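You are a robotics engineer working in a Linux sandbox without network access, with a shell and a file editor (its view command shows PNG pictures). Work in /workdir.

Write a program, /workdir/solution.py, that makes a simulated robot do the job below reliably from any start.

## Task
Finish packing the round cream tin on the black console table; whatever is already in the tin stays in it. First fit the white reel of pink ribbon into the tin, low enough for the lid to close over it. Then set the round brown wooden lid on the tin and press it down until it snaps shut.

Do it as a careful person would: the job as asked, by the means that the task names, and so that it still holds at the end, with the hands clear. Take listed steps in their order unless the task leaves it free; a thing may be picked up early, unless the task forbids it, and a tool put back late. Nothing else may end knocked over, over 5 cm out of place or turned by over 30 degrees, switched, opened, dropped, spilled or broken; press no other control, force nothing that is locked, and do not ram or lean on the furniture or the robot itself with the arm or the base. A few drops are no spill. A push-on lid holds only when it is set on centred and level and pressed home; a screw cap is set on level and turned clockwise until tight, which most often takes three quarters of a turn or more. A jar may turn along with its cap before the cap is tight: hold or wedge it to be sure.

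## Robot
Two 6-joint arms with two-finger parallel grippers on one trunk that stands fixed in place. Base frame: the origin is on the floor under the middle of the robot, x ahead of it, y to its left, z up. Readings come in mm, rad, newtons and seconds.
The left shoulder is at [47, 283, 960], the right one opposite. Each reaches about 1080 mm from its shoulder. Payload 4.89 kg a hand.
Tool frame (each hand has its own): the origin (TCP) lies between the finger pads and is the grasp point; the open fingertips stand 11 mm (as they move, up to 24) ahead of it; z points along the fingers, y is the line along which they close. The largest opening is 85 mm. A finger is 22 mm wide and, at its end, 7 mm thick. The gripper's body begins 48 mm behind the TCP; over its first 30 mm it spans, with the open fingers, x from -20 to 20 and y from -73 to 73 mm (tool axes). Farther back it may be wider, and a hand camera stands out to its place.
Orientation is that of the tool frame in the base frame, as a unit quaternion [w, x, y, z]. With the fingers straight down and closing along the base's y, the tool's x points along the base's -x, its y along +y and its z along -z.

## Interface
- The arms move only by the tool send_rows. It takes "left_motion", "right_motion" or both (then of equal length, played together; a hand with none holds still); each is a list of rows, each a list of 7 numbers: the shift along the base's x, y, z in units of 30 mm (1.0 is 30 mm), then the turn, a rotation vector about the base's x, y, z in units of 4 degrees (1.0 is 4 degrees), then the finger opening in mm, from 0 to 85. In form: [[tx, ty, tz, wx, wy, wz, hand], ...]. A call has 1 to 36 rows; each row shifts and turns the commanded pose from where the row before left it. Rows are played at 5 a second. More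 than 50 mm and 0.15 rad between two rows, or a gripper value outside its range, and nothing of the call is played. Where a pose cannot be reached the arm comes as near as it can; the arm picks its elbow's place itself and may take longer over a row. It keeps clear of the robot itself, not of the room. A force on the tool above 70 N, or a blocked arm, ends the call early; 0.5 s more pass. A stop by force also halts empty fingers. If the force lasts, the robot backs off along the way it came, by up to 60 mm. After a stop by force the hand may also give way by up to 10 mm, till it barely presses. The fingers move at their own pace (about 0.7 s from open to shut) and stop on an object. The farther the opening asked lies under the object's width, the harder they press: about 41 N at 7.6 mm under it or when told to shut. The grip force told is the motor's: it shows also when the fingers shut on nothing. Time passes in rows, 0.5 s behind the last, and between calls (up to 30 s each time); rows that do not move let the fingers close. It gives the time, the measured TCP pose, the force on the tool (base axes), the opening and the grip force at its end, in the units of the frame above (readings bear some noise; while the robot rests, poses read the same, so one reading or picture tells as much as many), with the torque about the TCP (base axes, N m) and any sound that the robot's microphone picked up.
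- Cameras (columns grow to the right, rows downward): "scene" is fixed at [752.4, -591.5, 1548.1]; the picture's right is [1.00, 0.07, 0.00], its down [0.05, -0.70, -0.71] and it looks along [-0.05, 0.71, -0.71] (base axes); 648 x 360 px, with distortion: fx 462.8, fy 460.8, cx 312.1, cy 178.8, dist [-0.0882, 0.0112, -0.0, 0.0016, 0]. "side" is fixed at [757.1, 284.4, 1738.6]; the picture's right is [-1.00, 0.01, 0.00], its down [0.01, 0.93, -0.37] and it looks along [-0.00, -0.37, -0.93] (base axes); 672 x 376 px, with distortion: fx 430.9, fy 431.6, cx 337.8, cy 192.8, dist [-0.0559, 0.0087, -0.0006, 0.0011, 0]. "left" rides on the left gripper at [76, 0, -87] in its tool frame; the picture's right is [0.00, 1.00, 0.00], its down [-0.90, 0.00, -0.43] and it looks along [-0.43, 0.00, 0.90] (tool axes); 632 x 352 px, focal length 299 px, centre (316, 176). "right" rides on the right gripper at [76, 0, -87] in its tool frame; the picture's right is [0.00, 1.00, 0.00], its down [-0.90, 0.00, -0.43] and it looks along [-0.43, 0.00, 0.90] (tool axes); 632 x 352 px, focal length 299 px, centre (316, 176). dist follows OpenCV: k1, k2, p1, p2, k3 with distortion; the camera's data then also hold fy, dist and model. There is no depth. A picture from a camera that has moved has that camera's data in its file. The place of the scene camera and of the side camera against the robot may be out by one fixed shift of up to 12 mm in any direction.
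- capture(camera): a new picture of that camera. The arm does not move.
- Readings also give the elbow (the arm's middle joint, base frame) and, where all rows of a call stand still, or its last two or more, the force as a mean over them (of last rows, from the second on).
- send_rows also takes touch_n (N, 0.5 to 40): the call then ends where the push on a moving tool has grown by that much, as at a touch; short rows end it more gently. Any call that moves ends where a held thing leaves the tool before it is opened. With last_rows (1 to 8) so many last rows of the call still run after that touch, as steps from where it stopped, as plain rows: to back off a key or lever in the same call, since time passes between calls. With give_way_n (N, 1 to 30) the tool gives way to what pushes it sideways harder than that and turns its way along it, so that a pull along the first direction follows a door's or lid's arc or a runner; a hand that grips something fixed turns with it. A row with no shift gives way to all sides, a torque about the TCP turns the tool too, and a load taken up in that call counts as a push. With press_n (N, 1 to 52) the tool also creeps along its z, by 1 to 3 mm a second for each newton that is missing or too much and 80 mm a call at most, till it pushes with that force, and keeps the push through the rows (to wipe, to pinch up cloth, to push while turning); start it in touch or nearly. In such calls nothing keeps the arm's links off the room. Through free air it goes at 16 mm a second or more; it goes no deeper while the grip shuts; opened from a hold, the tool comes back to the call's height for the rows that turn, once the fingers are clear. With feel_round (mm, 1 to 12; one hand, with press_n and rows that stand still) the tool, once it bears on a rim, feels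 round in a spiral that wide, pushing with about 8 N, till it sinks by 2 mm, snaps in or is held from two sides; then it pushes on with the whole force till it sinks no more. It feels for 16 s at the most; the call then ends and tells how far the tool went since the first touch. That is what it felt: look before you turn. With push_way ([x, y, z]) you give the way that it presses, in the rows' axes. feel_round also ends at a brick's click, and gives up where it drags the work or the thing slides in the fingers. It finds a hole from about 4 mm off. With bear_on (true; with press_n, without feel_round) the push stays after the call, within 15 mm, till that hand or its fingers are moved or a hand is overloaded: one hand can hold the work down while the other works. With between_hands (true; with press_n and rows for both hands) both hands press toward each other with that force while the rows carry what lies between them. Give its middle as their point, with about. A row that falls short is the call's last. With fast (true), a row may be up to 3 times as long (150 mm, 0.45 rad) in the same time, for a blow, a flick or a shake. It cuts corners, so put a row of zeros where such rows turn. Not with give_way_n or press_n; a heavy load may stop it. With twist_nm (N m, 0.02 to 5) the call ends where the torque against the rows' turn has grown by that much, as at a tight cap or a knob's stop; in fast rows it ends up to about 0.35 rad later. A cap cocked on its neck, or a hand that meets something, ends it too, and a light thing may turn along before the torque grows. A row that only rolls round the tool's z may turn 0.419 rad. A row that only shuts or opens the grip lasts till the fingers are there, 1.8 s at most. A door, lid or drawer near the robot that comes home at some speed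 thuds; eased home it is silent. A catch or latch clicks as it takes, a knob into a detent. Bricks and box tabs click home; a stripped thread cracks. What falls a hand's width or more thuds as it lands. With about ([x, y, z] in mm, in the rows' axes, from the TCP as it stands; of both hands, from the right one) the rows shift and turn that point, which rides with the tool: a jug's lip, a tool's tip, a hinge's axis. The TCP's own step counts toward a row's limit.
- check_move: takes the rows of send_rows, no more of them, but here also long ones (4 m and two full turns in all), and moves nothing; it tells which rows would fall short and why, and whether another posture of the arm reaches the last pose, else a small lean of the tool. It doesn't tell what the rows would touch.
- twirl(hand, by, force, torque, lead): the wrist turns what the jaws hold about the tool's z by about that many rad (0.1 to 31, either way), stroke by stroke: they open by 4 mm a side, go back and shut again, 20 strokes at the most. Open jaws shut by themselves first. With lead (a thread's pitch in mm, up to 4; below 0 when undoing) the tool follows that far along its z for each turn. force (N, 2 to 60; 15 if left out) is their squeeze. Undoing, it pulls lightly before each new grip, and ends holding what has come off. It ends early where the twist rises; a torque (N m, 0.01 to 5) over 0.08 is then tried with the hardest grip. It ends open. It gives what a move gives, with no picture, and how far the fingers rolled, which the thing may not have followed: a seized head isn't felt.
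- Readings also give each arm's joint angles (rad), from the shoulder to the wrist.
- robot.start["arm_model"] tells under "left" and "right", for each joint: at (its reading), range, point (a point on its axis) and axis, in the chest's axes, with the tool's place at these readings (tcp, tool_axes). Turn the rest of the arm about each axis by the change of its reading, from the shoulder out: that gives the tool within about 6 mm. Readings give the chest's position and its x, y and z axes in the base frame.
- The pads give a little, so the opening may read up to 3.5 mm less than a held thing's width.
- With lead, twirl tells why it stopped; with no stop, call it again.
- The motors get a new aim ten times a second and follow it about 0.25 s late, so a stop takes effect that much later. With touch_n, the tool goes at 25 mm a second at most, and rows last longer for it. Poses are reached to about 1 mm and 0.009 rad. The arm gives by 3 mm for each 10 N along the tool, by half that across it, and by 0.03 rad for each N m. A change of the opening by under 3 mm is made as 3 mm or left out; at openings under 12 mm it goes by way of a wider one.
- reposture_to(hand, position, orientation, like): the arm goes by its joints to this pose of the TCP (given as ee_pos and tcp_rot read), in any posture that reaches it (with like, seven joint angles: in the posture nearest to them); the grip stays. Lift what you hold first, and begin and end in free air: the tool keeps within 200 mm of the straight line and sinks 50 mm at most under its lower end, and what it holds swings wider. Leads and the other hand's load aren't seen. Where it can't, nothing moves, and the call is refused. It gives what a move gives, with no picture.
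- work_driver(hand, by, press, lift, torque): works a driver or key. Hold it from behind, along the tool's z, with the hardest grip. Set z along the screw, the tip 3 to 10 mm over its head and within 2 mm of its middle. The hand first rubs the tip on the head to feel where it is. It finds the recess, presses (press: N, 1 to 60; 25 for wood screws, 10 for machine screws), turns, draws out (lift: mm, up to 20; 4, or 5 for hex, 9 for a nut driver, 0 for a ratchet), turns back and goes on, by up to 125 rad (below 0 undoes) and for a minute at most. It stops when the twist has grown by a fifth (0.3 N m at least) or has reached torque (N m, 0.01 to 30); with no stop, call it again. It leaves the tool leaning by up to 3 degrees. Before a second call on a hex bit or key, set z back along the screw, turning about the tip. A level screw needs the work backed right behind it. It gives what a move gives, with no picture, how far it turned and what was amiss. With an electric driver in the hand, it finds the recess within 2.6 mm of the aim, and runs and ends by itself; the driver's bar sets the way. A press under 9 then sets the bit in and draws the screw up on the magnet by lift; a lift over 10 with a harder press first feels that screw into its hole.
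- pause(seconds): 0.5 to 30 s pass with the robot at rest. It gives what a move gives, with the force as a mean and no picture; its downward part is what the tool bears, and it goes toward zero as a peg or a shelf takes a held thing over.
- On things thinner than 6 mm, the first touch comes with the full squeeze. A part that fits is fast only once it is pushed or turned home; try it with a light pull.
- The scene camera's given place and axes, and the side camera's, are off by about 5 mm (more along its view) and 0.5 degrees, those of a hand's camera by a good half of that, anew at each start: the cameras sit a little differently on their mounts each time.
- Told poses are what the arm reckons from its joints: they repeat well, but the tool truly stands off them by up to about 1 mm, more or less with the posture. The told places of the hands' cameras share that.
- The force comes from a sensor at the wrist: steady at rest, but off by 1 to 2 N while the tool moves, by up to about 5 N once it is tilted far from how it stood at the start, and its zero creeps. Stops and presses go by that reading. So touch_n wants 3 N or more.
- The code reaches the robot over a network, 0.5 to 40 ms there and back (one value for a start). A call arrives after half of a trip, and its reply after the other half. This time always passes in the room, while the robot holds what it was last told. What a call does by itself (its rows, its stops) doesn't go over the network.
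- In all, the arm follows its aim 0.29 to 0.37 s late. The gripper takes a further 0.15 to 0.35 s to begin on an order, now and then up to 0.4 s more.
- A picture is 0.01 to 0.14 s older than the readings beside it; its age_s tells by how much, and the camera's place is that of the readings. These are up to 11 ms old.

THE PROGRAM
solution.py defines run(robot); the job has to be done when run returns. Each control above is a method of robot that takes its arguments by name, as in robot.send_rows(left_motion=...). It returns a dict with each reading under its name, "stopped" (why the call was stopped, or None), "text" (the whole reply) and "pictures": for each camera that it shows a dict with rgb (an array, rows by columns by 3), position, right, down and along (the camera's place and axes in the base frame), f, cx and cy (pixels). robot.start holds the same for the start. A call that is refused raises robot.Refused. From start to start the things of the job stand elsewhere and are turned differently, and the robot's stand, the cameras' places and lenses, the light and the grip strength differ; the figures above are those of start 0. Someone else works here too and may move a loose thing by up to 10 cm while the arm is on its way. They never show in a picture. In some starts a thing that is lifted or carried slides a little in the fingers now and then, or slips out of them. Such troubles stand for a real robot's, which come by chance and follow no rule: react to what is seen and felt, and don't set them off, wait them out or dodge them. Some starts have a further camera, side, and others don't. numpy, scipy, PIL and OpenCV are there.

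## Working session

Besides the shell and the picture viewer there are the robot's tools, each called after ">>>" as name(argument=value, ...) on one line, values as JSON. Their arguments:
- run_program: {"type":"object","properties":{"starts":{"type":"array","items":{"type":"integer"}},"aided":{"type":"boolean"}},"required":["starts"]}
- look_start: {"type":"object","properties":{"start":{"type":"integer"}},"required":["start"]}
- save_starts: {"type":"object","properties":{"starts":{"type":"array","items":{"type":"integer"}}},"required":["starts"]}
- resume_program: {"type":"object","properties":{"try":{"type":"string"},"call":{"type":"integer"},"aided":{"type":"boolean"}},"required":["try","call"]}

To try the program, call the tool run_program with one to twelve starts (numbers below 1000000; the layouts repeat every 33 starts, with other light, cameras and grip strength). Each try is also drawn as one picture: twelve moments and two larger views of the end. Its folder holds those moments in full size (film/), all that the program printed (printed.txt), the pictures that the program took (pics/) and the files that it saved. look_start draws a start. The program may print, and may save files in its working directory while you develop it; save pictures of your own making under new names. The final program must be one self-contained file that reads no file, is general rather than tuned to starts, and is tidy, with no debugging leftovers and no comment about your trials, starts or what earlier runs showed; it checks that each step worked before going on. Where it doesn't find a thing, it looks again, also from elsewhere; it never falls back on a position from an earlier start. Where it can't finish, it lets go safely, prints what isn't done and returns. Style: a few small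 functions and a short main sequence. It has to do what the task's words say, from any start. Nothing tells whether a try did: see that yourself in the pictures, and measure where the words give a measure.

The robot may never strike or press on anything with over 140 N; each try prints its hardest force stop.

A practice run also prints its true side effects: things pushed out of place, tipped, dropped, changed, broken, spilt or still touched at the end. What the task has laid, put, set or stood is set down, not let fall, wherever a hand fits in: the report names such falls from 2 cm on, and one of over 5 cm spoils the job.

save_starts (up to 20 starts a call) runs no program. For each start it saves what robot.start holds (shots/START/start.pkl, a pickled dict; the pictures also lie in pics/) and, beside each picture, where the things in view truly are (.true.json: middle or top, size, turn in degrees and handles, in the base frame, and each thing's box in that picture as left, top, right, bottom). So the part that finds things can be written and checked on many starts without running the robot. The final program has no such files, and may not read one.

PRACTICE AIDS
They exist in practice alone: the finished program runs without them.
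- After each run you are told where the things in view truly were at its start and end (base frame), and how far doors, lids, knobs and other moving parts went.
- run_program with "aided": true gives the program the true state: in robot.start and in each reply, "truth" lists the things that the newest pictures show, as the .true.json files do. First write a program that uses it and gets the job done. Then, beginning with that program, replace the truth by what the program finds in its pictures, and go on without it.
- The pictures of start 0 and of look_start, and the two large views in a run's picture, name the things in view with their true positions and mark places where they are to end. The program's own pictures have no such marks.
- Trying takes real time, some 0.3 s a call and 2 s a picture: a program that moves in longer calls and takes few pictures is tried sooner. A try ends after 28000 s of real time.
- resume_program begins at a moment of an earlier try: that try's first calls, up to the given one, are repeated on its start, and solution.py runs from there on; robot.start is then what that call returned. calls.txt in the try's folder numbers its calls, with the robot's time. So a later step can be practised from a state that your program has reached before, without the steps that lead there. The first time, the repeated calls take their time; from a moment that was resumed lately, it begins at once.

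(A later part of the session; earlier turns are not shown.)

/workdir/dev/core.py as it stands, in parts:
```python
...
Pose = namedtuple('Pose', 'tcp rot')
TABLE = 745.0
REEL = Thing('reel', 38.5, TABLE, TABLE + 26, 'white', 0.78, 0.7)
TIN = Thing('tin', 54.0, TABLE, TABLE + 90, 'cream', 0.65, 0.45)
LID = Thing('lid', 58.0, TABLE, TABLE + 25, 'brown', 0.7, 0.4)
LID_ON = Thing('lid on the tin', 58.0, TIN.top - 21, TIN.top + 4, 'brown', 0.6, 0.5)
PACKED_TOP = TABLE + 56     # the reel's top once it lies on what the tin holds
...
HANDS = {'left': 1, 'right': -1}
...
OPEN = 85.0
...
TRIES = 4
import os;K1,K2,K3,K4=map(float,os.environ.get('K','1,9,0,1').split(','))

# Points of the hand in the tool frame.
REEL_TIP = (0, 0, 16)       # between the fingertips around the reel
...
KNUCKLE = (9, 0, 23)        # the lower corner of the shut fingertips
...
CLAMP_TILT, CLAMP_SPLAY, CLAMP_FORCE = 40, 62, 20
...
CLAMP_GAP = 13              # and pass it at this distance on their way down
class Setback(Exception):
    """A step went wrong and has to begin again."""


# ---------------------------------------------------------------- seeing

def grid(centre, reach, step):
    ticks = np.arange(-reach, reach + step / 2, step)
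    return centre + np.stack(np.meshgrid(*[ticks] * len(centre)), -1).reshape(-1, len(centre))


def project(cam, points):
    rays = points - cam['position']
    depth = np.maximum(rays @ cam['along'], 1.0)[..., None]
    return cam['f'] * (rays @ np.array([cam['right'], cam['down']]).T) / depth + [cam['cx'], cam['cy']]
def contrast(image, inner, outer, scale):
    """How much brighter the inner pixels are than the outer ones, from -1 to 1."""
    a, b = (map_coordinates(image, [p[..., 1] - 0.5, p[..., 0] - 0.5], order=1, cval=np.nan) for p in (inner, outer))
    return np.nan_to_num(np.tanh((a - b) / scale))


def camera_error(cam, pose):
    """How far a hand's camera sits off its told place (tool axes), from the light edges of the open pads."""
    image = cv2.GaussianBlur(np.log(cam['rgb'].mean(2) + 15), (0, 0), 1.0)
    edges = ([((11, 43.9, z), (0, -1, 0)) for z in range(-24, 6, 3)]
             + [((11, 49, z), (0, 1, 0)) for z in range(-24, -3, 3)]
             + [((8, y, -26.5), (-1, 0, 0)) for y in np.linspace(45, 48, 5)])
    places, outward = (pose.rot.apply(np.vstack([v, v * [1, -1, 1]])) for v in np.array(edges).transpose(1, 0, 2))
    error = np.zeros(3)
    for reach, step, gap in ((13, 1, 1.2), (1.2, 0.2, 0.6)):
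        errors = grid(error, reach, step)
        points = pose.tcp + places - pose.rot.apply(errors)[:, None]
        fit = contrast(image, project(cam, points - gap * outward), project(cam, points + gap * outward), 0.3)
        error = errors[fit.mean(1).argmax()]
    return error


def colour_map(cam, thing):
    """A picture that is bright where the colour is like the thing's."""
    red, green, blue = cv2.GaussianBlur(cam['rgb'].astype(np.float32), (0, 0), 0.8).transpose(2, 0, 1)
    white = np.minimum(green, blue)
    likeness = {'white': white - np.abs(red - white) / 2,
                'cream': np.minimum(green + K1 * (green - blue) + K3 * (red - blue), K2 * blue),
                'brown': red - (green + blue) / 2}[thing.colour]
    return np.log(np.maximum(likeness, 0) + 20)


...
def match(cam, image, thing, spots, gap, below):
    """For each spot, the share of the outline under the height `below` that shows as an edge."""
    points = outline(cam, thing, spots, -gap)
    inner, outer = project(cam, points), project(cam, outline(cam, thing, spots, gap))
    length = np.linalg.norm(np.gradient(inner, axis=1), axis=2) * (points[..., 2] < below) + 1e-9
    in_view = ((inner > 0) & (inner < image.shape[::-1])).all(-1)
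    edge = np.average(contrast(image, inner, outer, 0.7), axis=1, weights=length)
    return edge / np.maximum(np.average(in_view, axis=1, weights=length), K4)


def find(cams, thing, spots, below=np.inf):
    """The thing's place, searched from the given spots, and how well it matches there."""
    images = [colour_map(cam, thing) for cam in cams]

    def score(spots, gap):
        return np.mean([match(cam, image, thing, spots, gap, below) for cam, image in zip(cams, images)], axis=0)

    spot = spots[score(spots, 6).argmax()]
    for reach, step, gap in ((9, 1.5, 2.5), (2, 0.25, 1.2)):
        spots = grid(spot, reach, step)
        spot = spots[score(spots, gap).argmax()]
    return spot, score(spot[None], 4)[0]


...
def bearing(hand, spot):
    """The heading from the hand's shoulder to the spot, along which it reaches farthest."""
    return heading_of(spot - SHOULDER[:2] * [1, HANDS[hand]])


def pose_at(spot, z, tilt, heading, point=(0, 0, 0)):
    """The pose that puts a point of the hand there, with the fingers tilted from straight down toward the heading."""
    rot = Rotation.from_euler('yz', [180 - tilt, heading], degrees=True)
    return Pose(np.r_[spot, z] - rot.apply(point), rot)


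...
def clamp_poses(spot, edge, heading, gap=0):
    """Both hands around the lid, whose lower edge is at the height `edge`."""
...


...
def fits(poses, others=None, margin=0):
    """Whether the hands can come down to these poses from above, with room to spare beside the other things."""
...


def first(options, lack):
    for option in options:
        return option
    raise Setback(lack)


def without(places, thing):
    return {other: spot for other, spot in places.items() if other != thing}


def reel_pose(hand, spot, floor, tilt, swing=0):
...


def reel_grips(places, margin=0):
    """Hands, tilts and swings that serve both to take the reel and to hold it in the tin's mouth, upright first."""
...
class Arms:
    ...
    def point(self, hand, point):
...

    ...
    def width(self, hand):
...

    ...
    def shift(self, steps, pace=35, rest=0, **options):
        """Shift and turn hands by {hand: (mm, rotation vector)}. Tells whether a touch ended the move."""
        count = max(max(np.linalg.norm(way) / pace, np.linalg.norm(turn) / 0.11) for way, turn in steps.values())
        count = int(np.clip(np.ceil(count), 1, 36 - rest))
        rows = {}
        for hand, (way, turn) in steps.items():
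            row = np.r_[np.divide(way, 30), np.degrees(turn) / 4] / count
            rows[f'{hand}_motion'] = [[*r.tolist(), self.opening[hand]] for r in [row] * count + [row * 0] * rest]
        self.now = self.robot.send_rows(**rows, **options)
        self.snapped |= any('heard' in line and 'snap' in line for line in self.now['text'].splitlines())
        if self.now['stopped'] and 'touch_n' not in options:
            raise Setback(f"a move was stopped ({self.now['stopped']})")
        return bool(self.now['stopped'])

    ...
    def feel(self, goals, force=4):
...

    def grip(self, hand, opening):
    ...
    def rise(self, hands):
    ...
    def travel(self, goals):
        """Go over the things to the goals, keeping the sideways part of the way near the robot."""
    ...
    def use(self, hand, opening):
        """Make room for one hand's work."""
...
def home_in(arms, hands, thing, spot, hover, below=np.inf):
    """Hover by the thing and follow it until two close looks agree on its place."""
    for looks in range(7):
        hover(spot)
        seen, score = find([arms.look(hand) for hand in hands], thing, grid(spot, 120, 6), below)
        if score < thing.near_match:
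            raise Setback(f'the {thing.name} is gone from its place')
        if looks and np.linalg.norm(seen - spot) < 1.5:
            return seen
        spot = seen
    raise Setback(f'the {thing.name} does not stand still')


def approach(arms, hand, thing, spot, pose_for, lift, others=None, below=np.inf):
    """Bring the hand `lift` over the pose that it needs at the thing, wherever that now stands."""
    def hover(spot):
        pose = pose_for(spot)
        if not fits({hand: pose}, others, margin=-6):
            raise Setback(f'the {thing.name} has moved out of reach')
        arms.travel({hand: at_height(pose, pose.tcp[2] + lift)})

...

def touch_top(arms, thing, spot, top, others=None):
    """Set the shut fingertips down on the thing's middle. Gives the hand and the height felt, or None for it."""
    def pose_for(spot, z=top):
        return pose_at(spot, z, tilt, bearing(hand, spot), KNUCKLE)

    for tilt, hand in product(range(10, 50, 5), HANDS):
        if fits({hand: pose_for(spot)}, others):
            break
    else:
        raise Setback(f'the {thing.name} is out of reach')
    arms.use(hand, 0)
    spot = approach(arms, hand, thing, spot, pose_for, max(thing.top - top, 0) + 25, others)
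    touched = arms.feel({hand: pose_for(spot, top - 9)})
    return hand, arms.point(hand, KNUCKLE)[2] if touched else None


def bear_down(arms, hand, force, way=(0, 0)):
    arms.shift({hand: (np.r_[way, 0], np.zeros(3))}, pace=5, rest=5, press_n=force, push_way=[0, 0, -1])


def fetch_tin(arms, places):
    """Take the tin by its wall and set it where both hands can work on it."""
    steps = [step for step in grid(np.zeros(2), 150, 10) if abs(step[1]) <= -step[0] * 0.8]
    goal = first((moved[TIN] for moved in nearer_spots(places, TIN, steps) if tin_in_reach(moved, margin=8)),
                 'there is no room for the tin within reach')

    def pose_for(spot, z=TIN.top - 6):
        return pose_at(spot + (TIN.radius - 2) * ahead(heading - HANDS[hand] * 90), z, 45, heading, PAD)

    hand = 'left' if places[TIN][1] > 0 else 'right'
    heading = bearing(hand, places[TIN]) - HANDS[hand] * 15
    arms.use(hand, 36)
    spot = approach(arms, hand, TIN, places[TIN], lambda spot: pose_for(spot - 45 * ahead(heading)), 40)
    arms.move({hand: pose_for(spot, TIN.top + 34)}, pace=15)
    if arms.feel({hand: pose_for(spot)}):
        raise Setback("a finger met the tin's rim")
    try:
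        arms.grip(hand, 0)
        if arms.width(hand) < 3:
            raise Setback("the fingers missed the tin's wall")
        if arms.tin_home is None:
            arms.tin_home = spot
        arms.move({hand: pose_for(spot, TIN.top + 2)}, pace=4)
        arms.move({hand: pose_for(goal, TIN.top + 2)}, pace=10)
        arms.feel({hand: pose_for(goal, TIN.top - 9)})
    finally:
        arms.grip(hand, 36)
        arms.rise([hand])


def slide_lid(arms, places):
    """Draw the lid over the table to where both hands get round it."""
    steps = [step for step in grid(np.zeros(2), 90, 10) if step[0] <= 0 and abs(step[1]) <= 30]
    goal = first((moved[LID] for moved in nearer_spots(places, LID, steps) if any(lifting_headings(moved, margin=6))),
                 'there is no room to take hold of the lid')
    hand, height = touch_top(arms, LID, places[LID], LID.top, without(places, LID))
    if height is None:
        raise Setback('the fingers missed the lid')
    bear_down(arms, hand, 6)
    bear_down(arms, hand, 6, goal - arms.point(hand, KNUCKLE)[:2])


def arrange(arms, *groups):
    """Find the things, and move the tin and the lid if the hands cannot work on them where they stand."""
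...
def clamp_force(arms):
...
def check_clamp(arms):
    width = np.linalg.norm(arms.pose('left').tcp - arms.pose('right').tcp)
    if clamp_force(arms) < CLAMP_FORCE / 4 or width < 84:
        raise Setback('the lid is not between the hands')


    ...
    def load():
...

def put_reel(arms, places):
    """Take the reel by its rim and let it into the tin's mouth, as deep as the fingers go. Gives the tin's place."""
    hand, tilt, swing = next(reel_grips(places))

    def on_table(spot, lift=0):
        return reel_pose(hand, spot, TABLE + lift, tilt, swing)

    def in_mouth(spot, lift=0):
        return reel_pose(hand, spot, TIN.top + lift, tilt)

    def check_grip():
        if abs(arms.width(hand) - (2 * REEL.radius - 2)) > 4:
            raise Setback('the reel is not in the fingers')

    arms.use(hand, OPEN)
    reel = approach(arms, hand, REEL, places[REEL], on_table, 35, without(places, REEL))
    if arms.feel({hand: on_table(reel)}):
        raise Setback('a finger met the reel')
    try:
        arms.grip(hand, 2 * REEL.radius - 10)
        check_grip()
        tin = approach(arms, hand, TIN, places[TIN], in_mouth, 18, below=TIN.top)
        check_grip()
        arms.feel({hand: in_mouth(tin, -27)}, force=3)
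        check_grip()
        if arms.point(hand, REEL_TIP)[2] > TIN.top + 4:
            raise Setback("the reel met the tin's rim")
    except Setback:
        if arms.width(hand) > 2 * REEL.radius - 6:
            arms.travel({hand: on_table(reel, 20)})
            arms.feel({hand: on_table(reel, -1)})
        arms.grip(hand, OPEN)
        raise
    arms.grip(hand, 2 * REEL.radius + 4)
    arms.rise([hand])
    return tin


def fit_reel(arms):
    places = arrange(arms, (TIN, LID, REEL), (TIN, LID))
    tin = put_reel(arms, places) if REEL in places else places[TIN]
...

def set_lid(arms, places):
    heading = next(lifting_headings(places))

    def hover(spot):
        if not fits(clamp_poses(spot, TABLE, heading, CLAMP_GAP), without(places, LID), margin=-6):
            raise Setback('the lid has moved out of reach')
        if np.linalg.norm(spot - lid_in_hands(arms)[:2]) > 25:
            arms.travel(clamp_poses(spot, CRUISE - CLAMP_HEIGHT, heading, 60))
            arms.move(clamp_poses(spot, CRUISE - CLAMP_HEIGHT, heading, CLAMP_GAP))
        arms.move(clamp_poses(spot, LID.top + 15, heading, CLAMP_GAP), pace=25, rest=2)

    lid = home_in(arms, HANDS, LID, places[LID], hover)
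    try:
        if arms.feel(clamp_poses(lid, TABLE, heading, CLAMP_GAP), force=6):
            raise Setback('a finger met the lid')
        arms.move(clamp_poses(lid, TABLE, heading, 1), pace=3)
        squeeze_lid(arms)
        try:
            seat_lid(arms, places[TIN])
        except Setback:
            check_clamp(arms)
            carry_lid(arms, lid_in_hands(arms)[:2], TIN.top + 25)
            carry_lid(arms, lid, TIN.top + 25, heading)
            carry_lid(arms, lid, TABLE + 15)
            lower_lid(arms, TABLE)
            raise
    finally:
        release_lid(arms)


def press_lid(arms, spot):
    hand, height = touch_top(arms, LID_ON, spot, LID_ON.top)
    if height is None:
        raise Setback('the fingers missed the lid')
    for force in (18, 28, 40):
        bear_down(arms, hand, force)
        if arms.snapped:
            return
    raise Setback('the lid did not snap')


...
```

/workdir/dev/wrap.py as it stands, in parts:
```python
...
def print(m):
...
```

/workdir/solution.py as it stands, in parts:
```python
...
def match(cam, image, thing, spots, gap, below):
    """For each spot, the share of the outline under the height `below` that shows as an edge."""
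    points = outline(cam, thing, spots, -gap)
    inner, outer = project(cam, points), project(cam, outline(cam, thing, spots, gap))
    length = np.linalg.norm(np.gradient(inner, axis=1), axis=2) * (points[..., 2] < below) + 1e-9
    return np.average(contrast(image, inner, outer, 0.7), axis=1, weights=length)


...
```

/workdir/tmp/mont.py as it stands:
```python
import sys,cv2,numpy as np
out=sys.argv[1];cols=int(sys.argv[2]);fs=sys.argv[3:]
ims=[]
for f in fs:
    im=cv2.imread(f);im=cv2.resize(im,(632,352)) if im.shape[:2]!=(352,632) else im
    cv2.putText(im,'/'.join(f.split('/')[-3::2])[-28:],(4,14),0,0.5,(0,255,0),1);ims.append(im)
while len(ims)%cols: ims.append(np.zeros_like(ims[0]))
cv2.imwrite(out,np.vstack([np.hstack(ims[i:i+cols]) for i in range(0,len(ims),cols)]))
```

```bash
cd /workdir && for K in 2,2,0,0.7 2,2,0,0.55 ; do echo K=$K; K=$K OMP_NUM_THREADS=1 python3 tmp/vtest.py | cut -c1-190; done;  python3 - <<'E'
import pickle,numpy as np
for r in pickle.load(open('tmp/vtest.pkl','rb')):
    if r[1]=='tin' and r[2]!='survey' and (np.linalg.norm(r[4])>4.5 or r[5]<0.62): print(r[:4],r[4].round(1),round(r[5],2),round(r[6],2))
E
```

```text
K=2,2,0,0.7
lid             clamp   n= 14 wrong=0 err med 1.0 max 1.8 bias [0.1 0.7] | score min 0.59 p10 0.60 med 0.66 | false med 0.13 max 0.23 013_start50 042_left | 012_start16 066_left
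lid             survey  n= 53 wrong=0 err med 2.0 max 4.9 bias [-0.3  0.2] | score min 0.74 p10 0.87 med 0.95 | false med 0.36 max 0.51 011_start26 003_left | 012_start2 070_left
lid             touch   n=  3 wrong=0 err med 1.2 max 1.6 bias [0.2 0.8] | score min 0.87 p10 0.87 med 0.88 | false med 0.11 max 0.14 013_start33 047_right | 011_start26 060_right
lid on the tin  survey  n= 40 wrong=0 err med 1.9 max 9.4 bias [0.7 1.4] | score min 0.37 p10 0.62 med 0.87 | false med 0.26 max 0.34 013_start35 142_right | 012_start2 139_left
lid on the tin  touch   n= 12 wrong=0 err med 0.9 max 2.0 bias [0.2 0. ] | score min 0.76 p10 0.83 med 0.87 | false med 0.14 max 0.18 012_start2 151_left | 013_start61 114_left
reel            reel    n= 23 wrong=1 err med 0.7 max 1.6 bias [ 0.  -0.1] | score min 0.72 p10 0.93 med 0.97 | false med 0.29 max 0.56 012_start2 032_left | 013_start61 032_left
reel            survey  n= 39 wrong=2 err med 1.6 max 5.6 bias [-0.3 -0.1] | score min 0.69 p10 0.77 med 0.98 | false med 0.66 max 0.71 011_start28 004_right | 013_start58 003_left
tin             fetch   n= 16 wrong=2 err med 1.2 max 2.8 bias [-0.1 -0.4] | score min 0.66 p10 0.68 med 0.72 | false med 0.26 max 0.28 013_start38 011_left | 013_start65 011_left
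tin             reel    n= 18 wrong=0 err med 1.0 max 2.1 bias [ 0.1 -0.3] | score min 0.77 p10 0.82 med 0.85 | false med 0.37 max 0.85 013_start47 020_left | 013_start37 041_left
tin             seat    n= 13 wrong=0 err med 0.8 max 1.3 bias [0.2 0.1] | score min 0.75 p10 0.79 med 0.85 | false med 0.22 max 0.28 013_start33 077_left | 013_start33 077_left
tin             survey  n= 89 wrong=0 err med 2.1 max 6.6 bias [-1.3  0.1] | score min 0.43 p10 0.59 med 0.88 | false med 0.38 max 0.59 013_start61 004_right | 013_start37 003_left
tin             touch   n= 20 wrong=0 err med 0.8 max 3.2 bias [ 0.1 -0. ] | score min 0.57 p10 0.68 med 0.83 | false med 0.16 max 0.33 013_start47 029_left | 013_start38 053_left
K=2,2,0,0.55
lid             clamp   n= 14 wrong=0 err med 1.0 max 1.8 bias [0.1 0.7] | score min 0.59 p10 0.60 med 0.66 | false med 0.13 max 0.24 013_start50 042_left | 012_start16 066_left
lid             survey  n= 53 wrong=0 err med 2.0 max 4.9 bias [-0.3  0.2] | score min 0.74 p10 0.87 med 0.95 | false med 0.36 max 0.51 011_start26 003_left | 012_start2 070_left
lid             touch   n=  3 wrong=0 err med 1.2 max 1.6 bias [0.2 0.8] | score min 0.87 p10 0.87 med 0.88 | false med 0.14 max 0.14 013_start33 047_right | 011_start26 060_right
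lid on the tin  survey  n= 40 wrong=0 err med 1.9 max 9.4 bias [0.7 1.4] | score min 0.37 p10 0.62 med 0.87 | false med 0.26 max 0.34 013_start35 142_right | 012_start2 139_left
lid on the tin  touch   n= 12 wrong=0 err med 0.9 max 2.0 bias [0.2 0. ] | score min 0.76 p10 0.83 med 0.87 | false med 0.13 max 0.19 012_start2 151_left | 013_start35 114_left
reel            reel    n= 23 wrong=1 err med 0.7 max 1.6 bias [ 0.  -0.1] | score min 0.72 p10 0.93 med 0.97 | false med 0.29 max 0.56 012_start2 032_left | 013_start61 032_left
reel            survey  n= 39 wrong=2 err med 1.6 max 5.6 bias [-0.3 -0.1] | score min 0.87 p10 0.90 med 0.98 | false med 0.66 max 0.71 012_start5 004_right | 013_start58 003_left
tin             fetch   n= 16 wrong=2 err med 1.4 max 2.8 bias [-0.2 -0.3] | score min 0.66 p10 0.68 med 0.73 | false med 0.26 max 0.28 013_start38 011_left | 013_start65 011_left
tin             reel    n= 18 wrong=0 err med 1.0 max 3.0 bias [-0.5 -0.4] | score min 0.77 p10 0.84 med 0.92 | false med 0.37 max 0.85 013_start47 020_left | 013_start37 041_left
tin             seat    n= 13 wrong=0 err med 0.8 max 1.3 bias [0.2 0.1] | score min 0.75 p10 0.79 med 0.85 | false med 0.24 max 0.29 013_start33 077_left | 012_start16 078_left
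tin             survey  n= 89 wrong=0 err med 2.1 max 6.6 bias [-1.3  0.1] | score min 0.43 p10 0.59 med 0.88 | false med 0.39 max 0.59 013_start61 004_right | 013_start37 003_left
tin             touch   n= 20 wrong=0 err med 0.8 max 3.2 bias [ 0.1 -0. ] | score min 0.65 p10 0.72 med 0.83 | false med 0.17 max 0.33 013_start43 034_right | 013_start38 053_left
('013_start65', 'tin', 'fetch', '011_left') [15.2  2.5] 0.44 0.28
('013_start65', 'tin', 'fetch', '023_left') [14.2  2.5] 0.44 0.27
```

```bash
cd /workdir && python3 - <<'E'
p='dev/core.py'; s=open(p).read()
def rep(a,b,n=1):
    global s
    assert s.count(a)==n,(a,s.count(a))
    s=s.replace(a,b)
rep("((9, 1.5, 2.5), (2, 0.25, 1.2))","((28, 2, 3), (5, 1, 2), (1.5, 0.25, 1.2))")
open(p,'w').write(s)
E
for K in 2,2,0,1 ; do echo K=$K; K=$K OMP_NUM_THREADS=1 python3 tmp/vtest.py | cut -c1-190; done;  python3 - <<'E'
import pickle,numpy as np
for r in pickle.load(open('tmp/vtest.pkl','rb')):
    if r[1]=='tin' and r[2]!='survey' and (np.linalg.norm(r[4])>4.5 or r[5]<0.6): print(r[:4],r[4].round(1),round(r[5],2),round(r[6],2))
E
python3 tmp/mont.py tmp/m.png 2 $(python3 tmp/looks.py 013_start37:041_left 013_start47:029_left 013_start35:142_right 013_start35:107_right)
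```

```text
K=2,2,0,1
lid             clamp   n= 14 wrong=0 err med 1.0 max 1.8 bias [0.1 0.7] | score min 0.59 p10 0.60 med 0.66 | false med 0.16 max 0.61 013_start50 042_left | 011_start26 074_left
lid             survey  n= 53 wrong=0 err med 2.0 max 4.9 bias [-0.3  0.2] | score min 0.74 p10 0.78 med 0.95 | false med 0.36 max 0.51 011_start26 003_left | 012_start2 070_left
lid             touch   n=  3 wrong=0 err med 1.2 max 1.6 bias [0.2 0.8] | score min 0.87 p10 0.87 med 0.88 | false med 0.18 max 0.30 013_start33 047_right | 011_start26 060_right
lid on the tin  survey  n= 40 wrong=0 err med 1.9 max 9.4 bias [0.7 1.4] | score min 0.37 p10 0.62 med 0.87 | false med 0.28 max 0.48 013_start35 142_right | 013_start37 134_left
lid on the tin  touch   n= 12 wrong=0 err med 0.9 max 2.0 bias [0.2 0. ] | score min 0.76 p10 0.83 med 0.87 | false med 0.22 max 0.88 012_start2 151_left | 012_start28 116_left
reel            reel    n= 23 wrong=1 err med 0.7 max 1.6 bias [ 0.  -0.1] | score min 0.53 p10 0.93 med 0.97 | false med 0.31 max 0.55 012_start2 032_left | 013_start61 032_left
reel            survey  n= 39 wrong=8 err med 1.5 max 5.6 bias [-0.4 -0. ] | score min 0.76 p10 0.93 med 0.98 | false med 0.66 max 0.71 012_start5 004_right | 013_start58 003_left
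tin             fetch   n= 16 wrong=0 err med 1.2 max 2.3 bias [ 0.1 -0.2] | score min 0.49 p10 0.56 med 0.70 | false med 0.27 max 0.41 011_start28 011_left | 013_start65 023_left
tin             reel    n= 18 wrong=0 err med 1.0 max 2.1 bias [ 0.2 -0.2] | score min 0.57 p10 0.58 med 0.72 | false med 0.37 max 0.60 012_start2 053_left | 013_start37 041_left
tin             seat    n= 13 wrong=0 err med 0.8 max 1.3 bias [0.2 0.1] | score min 0.75 p10 0.79 med 0.85 | false med 0.23 max 0.75 013_start33 077_left | 013_start33 077_left
tin             survey  n= 89 wrong=0 err med 2.1 max 6.6 bias [-1.3  0.1] | score min 0.43 p10 0.59 med 0.87 | false med 0.36 max 0.60 013_start61 004_right | 011_start28 004_right
tin             touch   n= 20 wrong=0 err med 0.9 max 2.3 bias [ 0.3 -0. ] | score min 0.40 p10 0.59 med 0.74 | false med 0.21 max 0.33 013_start47 029_left | 013_start38 053_left
('011_start28', 'tin', 'fetch', '011_left') [-0.2 -0.5] 0.49 0.22
('012_start2', 'tin', 'reel', '053_left') [ 2.  -0.8] 0.57 0.36
('013_start33', 'tin', 'reel', '020_left') [ 0.  -0.8] 0.58 0.35
('013_start43', 'tin', 'reel', '023_right') [1.2 0.5] 0.59 0.42
('013_start43', 'tin', 'touch', '034_right') [-1.2 -1. ] 0.5 0.27
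('013_start47', 'tin', 'touch', '029_left') [0.2 0.5] 0.4 0.31
('013_start49', 'tin', 'reel', '043_right') [1.5 0. ] 0.59 0.34
('013_start58', 'tin', 'reel', '020_right') [-0.8 -0.5] 0.58 0.33
('013_start65', 'tin', 'fetch', '011_left') [-0.5  2. ] 0.56 0.41
('013_start65', 'tin', 'fetch', '023_left') [-0.2  1.8] 0.56 0.41
```

View /workdir/tmp/m.png

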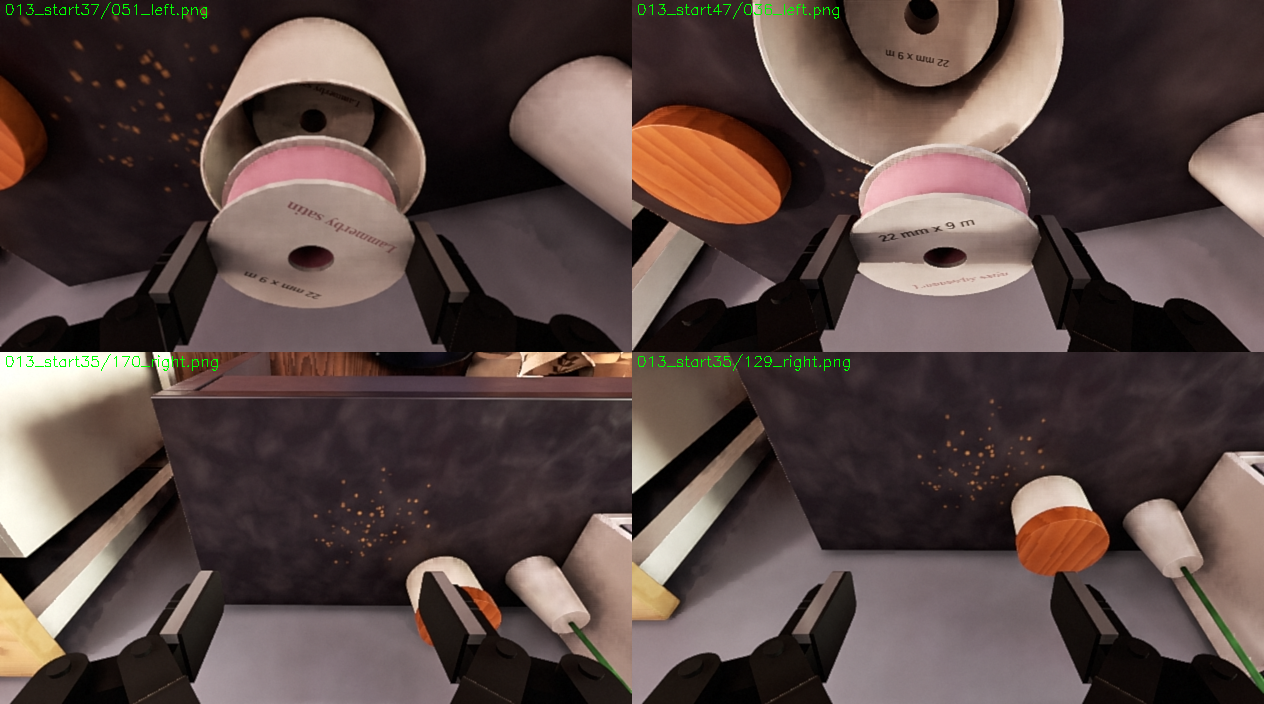

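```bash
cd /workdir && python3 - <<'E'
p='dev/core.py'; s=open(p).read()
def rep(a,b,n=1):
    global s
    assert s.count(a)==n,(a,s.count(a))
    s=s.replace(a,b)
rep("import os;K1,K2,K3,K4=map(float,os.environ.get('K','1,9,0,1').split(','))\n","")
rep("np.minimum(green + K1 * (green - blue) + K3 * (red - blue), K2 * blue)","np.minimum(3 * green - 2 * blue, 2 * blue)")
rep("""    in_view = ((inner > 0) & (inner < image.shape[::-1])).all(-1)
    edge = np.average(contrast(image, inner, outer, 0.7), axis=1, weights=length)
    return edge / np.maximum(np.average(in_view, axis=1, weights=length), K4)
""","""    return np.average(contrast(image, inner, outer, 0.7), axis=1, weights=length)
""")
rep("'white', 0.78, 0.7)","'white', 0.8, 0.6)")
rep("'cream', 0.65, 0.45)","'cream', 0.68, 0.4)")
rep('''def grid(centre, reach, step):
    ticks = np.arange(-reach, reach + step / 2, step)
    return centre + np.stack(np.meshgrid(*[ticks] * len(centre)), -1).reshape(-1, len(centre))
''','''def grid(centre, reach, step):
    """Evenly spaced points within `reach` of the centre."""
    ticks = np.arange(-reach, reach + step / 2, step)
    offsets = np.stack(np.meshgrid(*[ticks] * len(centre)), -1).reshape(-1, len(centre))
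    return centre + offsets[np.linalg.norm(offsets, axis=1) < reach + step / 2]
''')
rep("((13, 1, 1.2), (1.2, 0.2, 0.6))","((14, 1, 1.2), (1.6, 0.2, 0.6))")
rep("grid(spot, 120, 6)","grid(spot, 102, 6)")
a=s.index("def put_reel("); b=s.index("def set_lid(")
s=s[:a]+'''def put_reel(arms, places):
    """Take the reel by its rim and let it into the tin, as deep as the fingers can still open. Gives the tin's place."""
    hand, tilt, swing = next(reel_grips(places))
    tight, loose = 2 * REEL.radius - 10, 2 * REEL.radius + 4

    def on_table(spot, lift=0):
        return reel_pose(hand, spot, TABLE + lift, tilt, swing)

    def in_mouth(spot, lift=0):
        return reel_pose(hand, spot, TIN.top + lift, tilt)

    def holding():
        return tight + 2 < arms.width(hand) < loose - 2

    arms.use(hand, OPEN)
    reel = approach(arms, hand, REEL, places[REEL], on_table, 35, without(places, REEL))
    require(not arms.feel({hand: on_table(reel)}), 'a finger met the reel')
    try:
        arms.grip(hand, tight)
        require(holding(), 'the fingers missed the reel')
        tin = approach(arms, hand, TIN, places[TIN], in_mouth, 18, below=TIN.top)
        for depth in (19, 14):
            arms.feel({hand: in_mouth(tin, -depth)}, force=3)
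            require(holding(), 'the reel left the fingers')
            require(arms.point(hand, REEL_TIP)[2] < TIN.top + 4, "the reel met the tin's rim")
            arms.grip(hand, loose)
            if not holding():
                arms.rise([hand])
                return tin
            arms.grip(hand, tight)
        raise Setback("the fingers cannot open in the tin's mouth")
    except Setback:
        if holding():
            arms.travel({hand: on_table(reel, 20)})
            arms.feel({hand: on_table(reel, -1)})
        arms.grip(hand, OPEN)
        raise


def fit_reel(arms):
    places = arrange(arms, (TIN, LID, REEL), (TIN, LID))
    tin = put_reel(arms, places) if REEL in places else places[TIN]
    hand = touch_top(arms, TIN, tin, PACKED_TOP, lack='the reel is not in the tin')
    if arms.point(hand, KNUCKLE)[2] > PACKED_TOP + 5:       # it leans on the wall
        bear_down(arms, hand, 8)
    require(arms.point(hand, KNUCKLE)[2] < TIN.top - 8, 'the reel does not lie low in the tin')


'''+s[b:]
rep('''    """A step went wrong and has to begin again."""
''','''    """A step went wrong and has to begin again."""


def require(condition, trouble):
    if not condition:
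        raise Setback(trouble)


def first(options, trouble):
    for option in options:
        return option
    raise Setback(trouble)
''')
rep('''def first(options, lack):
    for option in options:
        return option
    raise Setback(lack)


''','')
rep('''        if self.now['stopped'] and 'touch_n' not in options:
            raise Setback(f"a move was stopped ({self.now['stopped']})")
''','''        require('touch_n' in options or not self.now['stopped'], f"a move was stopped ({self.now['stopped']})")
''')
rep('''        if score < thing.near_match:
            raise Setback(f'the {thing.name} is gone from its place')
''','''        require(score > thing.near_match, f'the {thing.name} is gone from its place')
''')
rep('''        if not fits({hand: pose}, others, margin=-6):
            raise Setback(f'the {thing.name} has moved out of reach')
''','''        require(fits({hand: pose}, others, margin=-6), f'the {thing.name} has moved out of reach')
''')
a=s.index("def touch_top("); b=s.index("def bear_down(")
s=s[:a]+'''def touch_top(arms, thing, spot, top, others=None, lack='the fingers missed the lid'):
    """Set the shut fingertips down in the thing's middle, on what is expected at the height `top`. Gives the hand."""
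    def pose_for(spot, z=top):
        return pose_at(spot, z, tilt, bearing(hand, spot), KNUCKLE)

    for tilt, hand in product(range(10, 50, 5), HANDS):
        if fits({hand: pose_for(spot)}, others):
            arms.use(hand, 0)
            spot = approach(arms, hand, thing, spot, pose_for, thing.top - top + 25, others)
            require(arms.feel({hand: pose_for(spot, top - 9)}), lack)
            return hand
    raise Setback(f'the {thing.name} is out of reach')


'''+s[b:]
rep('''    if arms.feel({hand: pose_for(spot)}):
        raise Setback("a finger met the tin's rim")
''','''    require(not arms.feel({hand: pose_for(spot)}), "a finger met the tin's rim")
''')
rep('''        if arms.width(hand) < 3:
            raise Setback("the fingers missed the tin's wall")
''','''        require(arms.width(hand) > 3, "the fingers missed the tin's wall")
''')
rep('''    hand, height = touch_top(arms, LID, places[LID], LID.top, without(places, LID))
    if height is None:
        raise Setback('the fingers missed the lid')
''','''    hand = touch_top(arms, LID, places[LID], LID.top, without(places, LID))
''')
rep('''    if clamp_force(arms) < CLAMP_FORCE / 4 or width < 84:
        raise Setback('the lid is not between the hands')
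''','''    require(clamp_force(arms) > CLAMP_FORCE / 4 and width > 84, 'the lid is not between the hands')
''')
rep('''        if not fits(clamp_poses(spot, TABLE, heading, CLAMP_GAP), without(places, LID), margin=-6):
            raise Setback('the lid has moved out of reach')
''','''        require(fits(clamp_poses(spot, TABLE, heading, CLAMP_GAP), without(places, LID), margin=-6),
                'the lid has moved out of reach')
''')
rep('''        if arms.feel(clamp_poses(lid, TABLE, heading, CLAMP_GAP), force=6):
            raise Setback('a finger met the lid')
''','''        require(not arms.feel(clamp_poses(lid, TABLE, heading, CLAMP_GAP), force=6), 'a finger met the lid')
''')
rep('''    hand, height = touch_top(arms, LID_ON, spot, LID_ON.top)
    if height is None:
        raise Setback('the fingers missed the lid')
''','''    hand = touch_top(arms, LID_ON, spot, LID_ON.top)
''')
open(p,'w').write(s)
E
cat > tmp/sum.py <<'E'
import sys,re,glob
for run in sorted(glob.glob('runs/%s_*'%sys.argv[1])):
    try: L=open(run+'/log.txt').read().split('\n')
    except: continue
    snap=[re.sub(r'.*?(\w+>\w+):.*',r'\1',l) for l in L if 'snap' in l and 'heard' in l]
    other=[l.split('|')[-1][l.split('|')[-1].find('heard'):][:50] for l in L if 'heard' in l and 'snap' not in l]
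    last=[l for l in L if '|' in l and 'lid[' in l][-1].split('|')[1]
    n=lambda k:sum(k in l for l in L)
    tilt=max([0]+[int(float(x)) for l in L for x in re.findall(r'lid\[[^\]]*\]~([\d.]+)',l)])
    print(run[5:],snap,other,'slides',n('slide_lid>touch_top>feel'),'seat',n('seat_lid>carry_lid'),'lidtilt',tilt,'trouble',n('!!!'),'|',last[:110])
E
python3 tmp/sum.py 013; python3 tmp/plan.py | md5sum; python3 tmp/plan.py | grep -c . ; OMP_NUM_THREADS=1 python3 tmp/vtest.py | cut -c1-135; cat dev/core.py dev/wrap.py > solution.py
```

```text
013_start33 ['release_lid>spread'] [] slides 1 seat 1 lidtilt 1 trouble 0 |  eel[967, -12, 788] tin[967, -11, 790]y49 lid[967, -11, 827] 
013_start35 ['release_lid>spread'] [] slides 0 seat 1 lidtilt 1 trouble 0 |  eel[1038, 57, 788] tin[1037, 59, 790]y-116 lid[1037, 59, 827] 
013_start37 ['release_lid>spread'] [] slides 0 seat 1 lidtilt 1 trouble 0 |  eel[1002, 158, 788] tin[1000, 158, 790]y-128 lid[1000, 158, 827] 
013_start38 [] [] slides 0 seat 0 lidtilt 0 trouble 10 |  eel[723, 241, 1021]~5 tin[715, 240, 1001]~4y137 eel[716, 239, 973]~4 lid[980, -120, 757] 
013_start43 [] [] slides 0 seat 0 lidtilt 0 trouble 5 |  eel[1030, -61, 811]~127 tin[1017, -69, 790]y-171 lid[930, -220, 757] 
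013_start47 ['release_lid>spread'] [] slides 0 seat 1 lidtilt 1 trouble 1 |  eel[913, 106, 806]~146 tin[922, 100, 790]y-120 lid[922, 100, 827] 
013_start49 [] [] slides 0 seat 0 lidtilt 0 trouble 5 |  eel[1055, -102, 788] tin[1055, -101, 790]y-173 lid[929, -171, 757] 
013_start50 ['press_lid>bear_down'] [] slides 0 seat 1 lidtilt 1 trouble 0 |  eel[857, 70, 788] tin[855, 69, 790]y71 lid[855, 69, 826] 
013_start57 ['release_lid>spread'] [] slides 0 seat 1 lidtilt 1 trouble 0 |  eel[989, -64, 788] tin[990, -64, 790]y-158 lid[989, -64, 827] 
013_start58 [] [] slides 0 seat 0 lidtilt 0 trouble 5 |  eel[1020, -78, 788] tin[1019, -78, 790]y67 lid[880, -220, 757] 
013_start61 ['press_lid>bear_down'] [] slides 0 seat 1 lidtilt 0 trouble 0 |  eel[1062, 167, 788] tin[1062, 169, 790]y24 lid[1062, 169, 826] 
013_start65 [] [] slides 0 seat 0 lidtilt 0 trouble 5 |  eel[814, 188, 758] tin[1020, 73, 790]y-147 lid[880, -120, 757] 
29dc7a7b5400500796b5d391f4d5514c  -
44
lid             clamp   n= 14 wrong=0 err med 1.0 max 1.8 bias [0.1 0.7] | score min 0.59 p10 0.60 med 0.66 | false med 0.15 max 0.30 0
lid             survey  n= 53 wrong=0 err med 2.0 max 4.9 bias [-0.3  0.2] | score min 0.74 p10 0.78 med 0.95 | false med 0.36 max 0.51
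lid             touch   n=  3 wrong=0 err med 1.2 max 1.6 bias [0.2 0.8] | score min 0.87 p10 0.87 med 0.88 | false med 0.16 max 0.18 0
lid on the tin  survey  n= 40 wrong=0 err med 1.9 max 9.4 bias [0.7 1.4] | score min 0.37 p10 0.62 med 0.87 | false med 0.27 max 0.48 0
lid on the tin  touch   n= 12 wrong=0 err med 0.9 max 2.0 bias [0.2 0. ] | score min 0.76 p10 0.83 med 0.87 | false med 0.15 max 0.27 0
reel            reel    n= 23 wrong=1 err med 0.7 max 1.6 bias [ 0.  -0.1] | score min 0.53 p10 0.93 med 0.97 | false med 0.22 max 0.55
reel            survey  n= 39 wrong=8 err med 1.5 max 5.6 bias [-0.4 -0. ] | score min 0.76 p10 0.93 med 0.98 | false med 0.66 max 0.71
tin             fetch   n= 16 wrong=0 err med 1.2 max 2.3 bias [ 0.2 -0.2] | score min 0.49 p10 0.56 med 0.70 | false med 0.27 max 0.38
tin             reel    n= 18 wrong=0 err med 1.0 max 2.1 bias [ 0.2 -0.2] | score min 0.57 p10 0.58 med 0.72 | false med 0.40 max 0.60
tin             seat    n= 13 wrong=0 err med 0.8 max 1.3 bias [0.2 0.1] | score min 0.75 p10 0.79 med 0.85 | false med 0.22 max 0.33 0
tin             survey  n= 89 wrong=0 err med 2.1 max 6.6 bias [-1.3  0.1] | score min 0.43 p10 0.59 med 0.87 | false med 0.36 max 0.59
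tin             touch   n= 20 wrong=0 err med 0.9 max 2.3 bias [ 0.3 -0. ] | score min 0.40 p10 0.59 med 0.74 | false med 0.21 max 0.33
```

```bash
cd /workdir && python3 - <<'E'
import sys,pickle,numpy as np
sys.path[:0]=['dev','tmp']
import core,core_v1
from scipy.spatial.transform import Rotation as R
D=[];N=[]
for k in range(40):
    s=pickle.load(open(f'shots/{k}/start.pkl','rb'))
    for h in('left','right'):
        w,x,y,z=s[h+'_tcp_rot'];p=core.Pose(np.array(s[h+'_ee_pos']),R.from_quat([x,y,z,w]))
        a=core.camera_error(s['pictures'][h],p);b=core_v1.camera_error(s['pictures'][h],p);D.append(np.abs(a-b).max());N.append(np.linalg.norm(b))
print(np.sort(D)[-6:].round(2),np.sort(N)[-8:].round(1))
E
```

```text
[0. 0. 0. 0. 0. 0.] [7.6 7.7 7.9 8.8 8.8 8.9 9.4 9.8]
```

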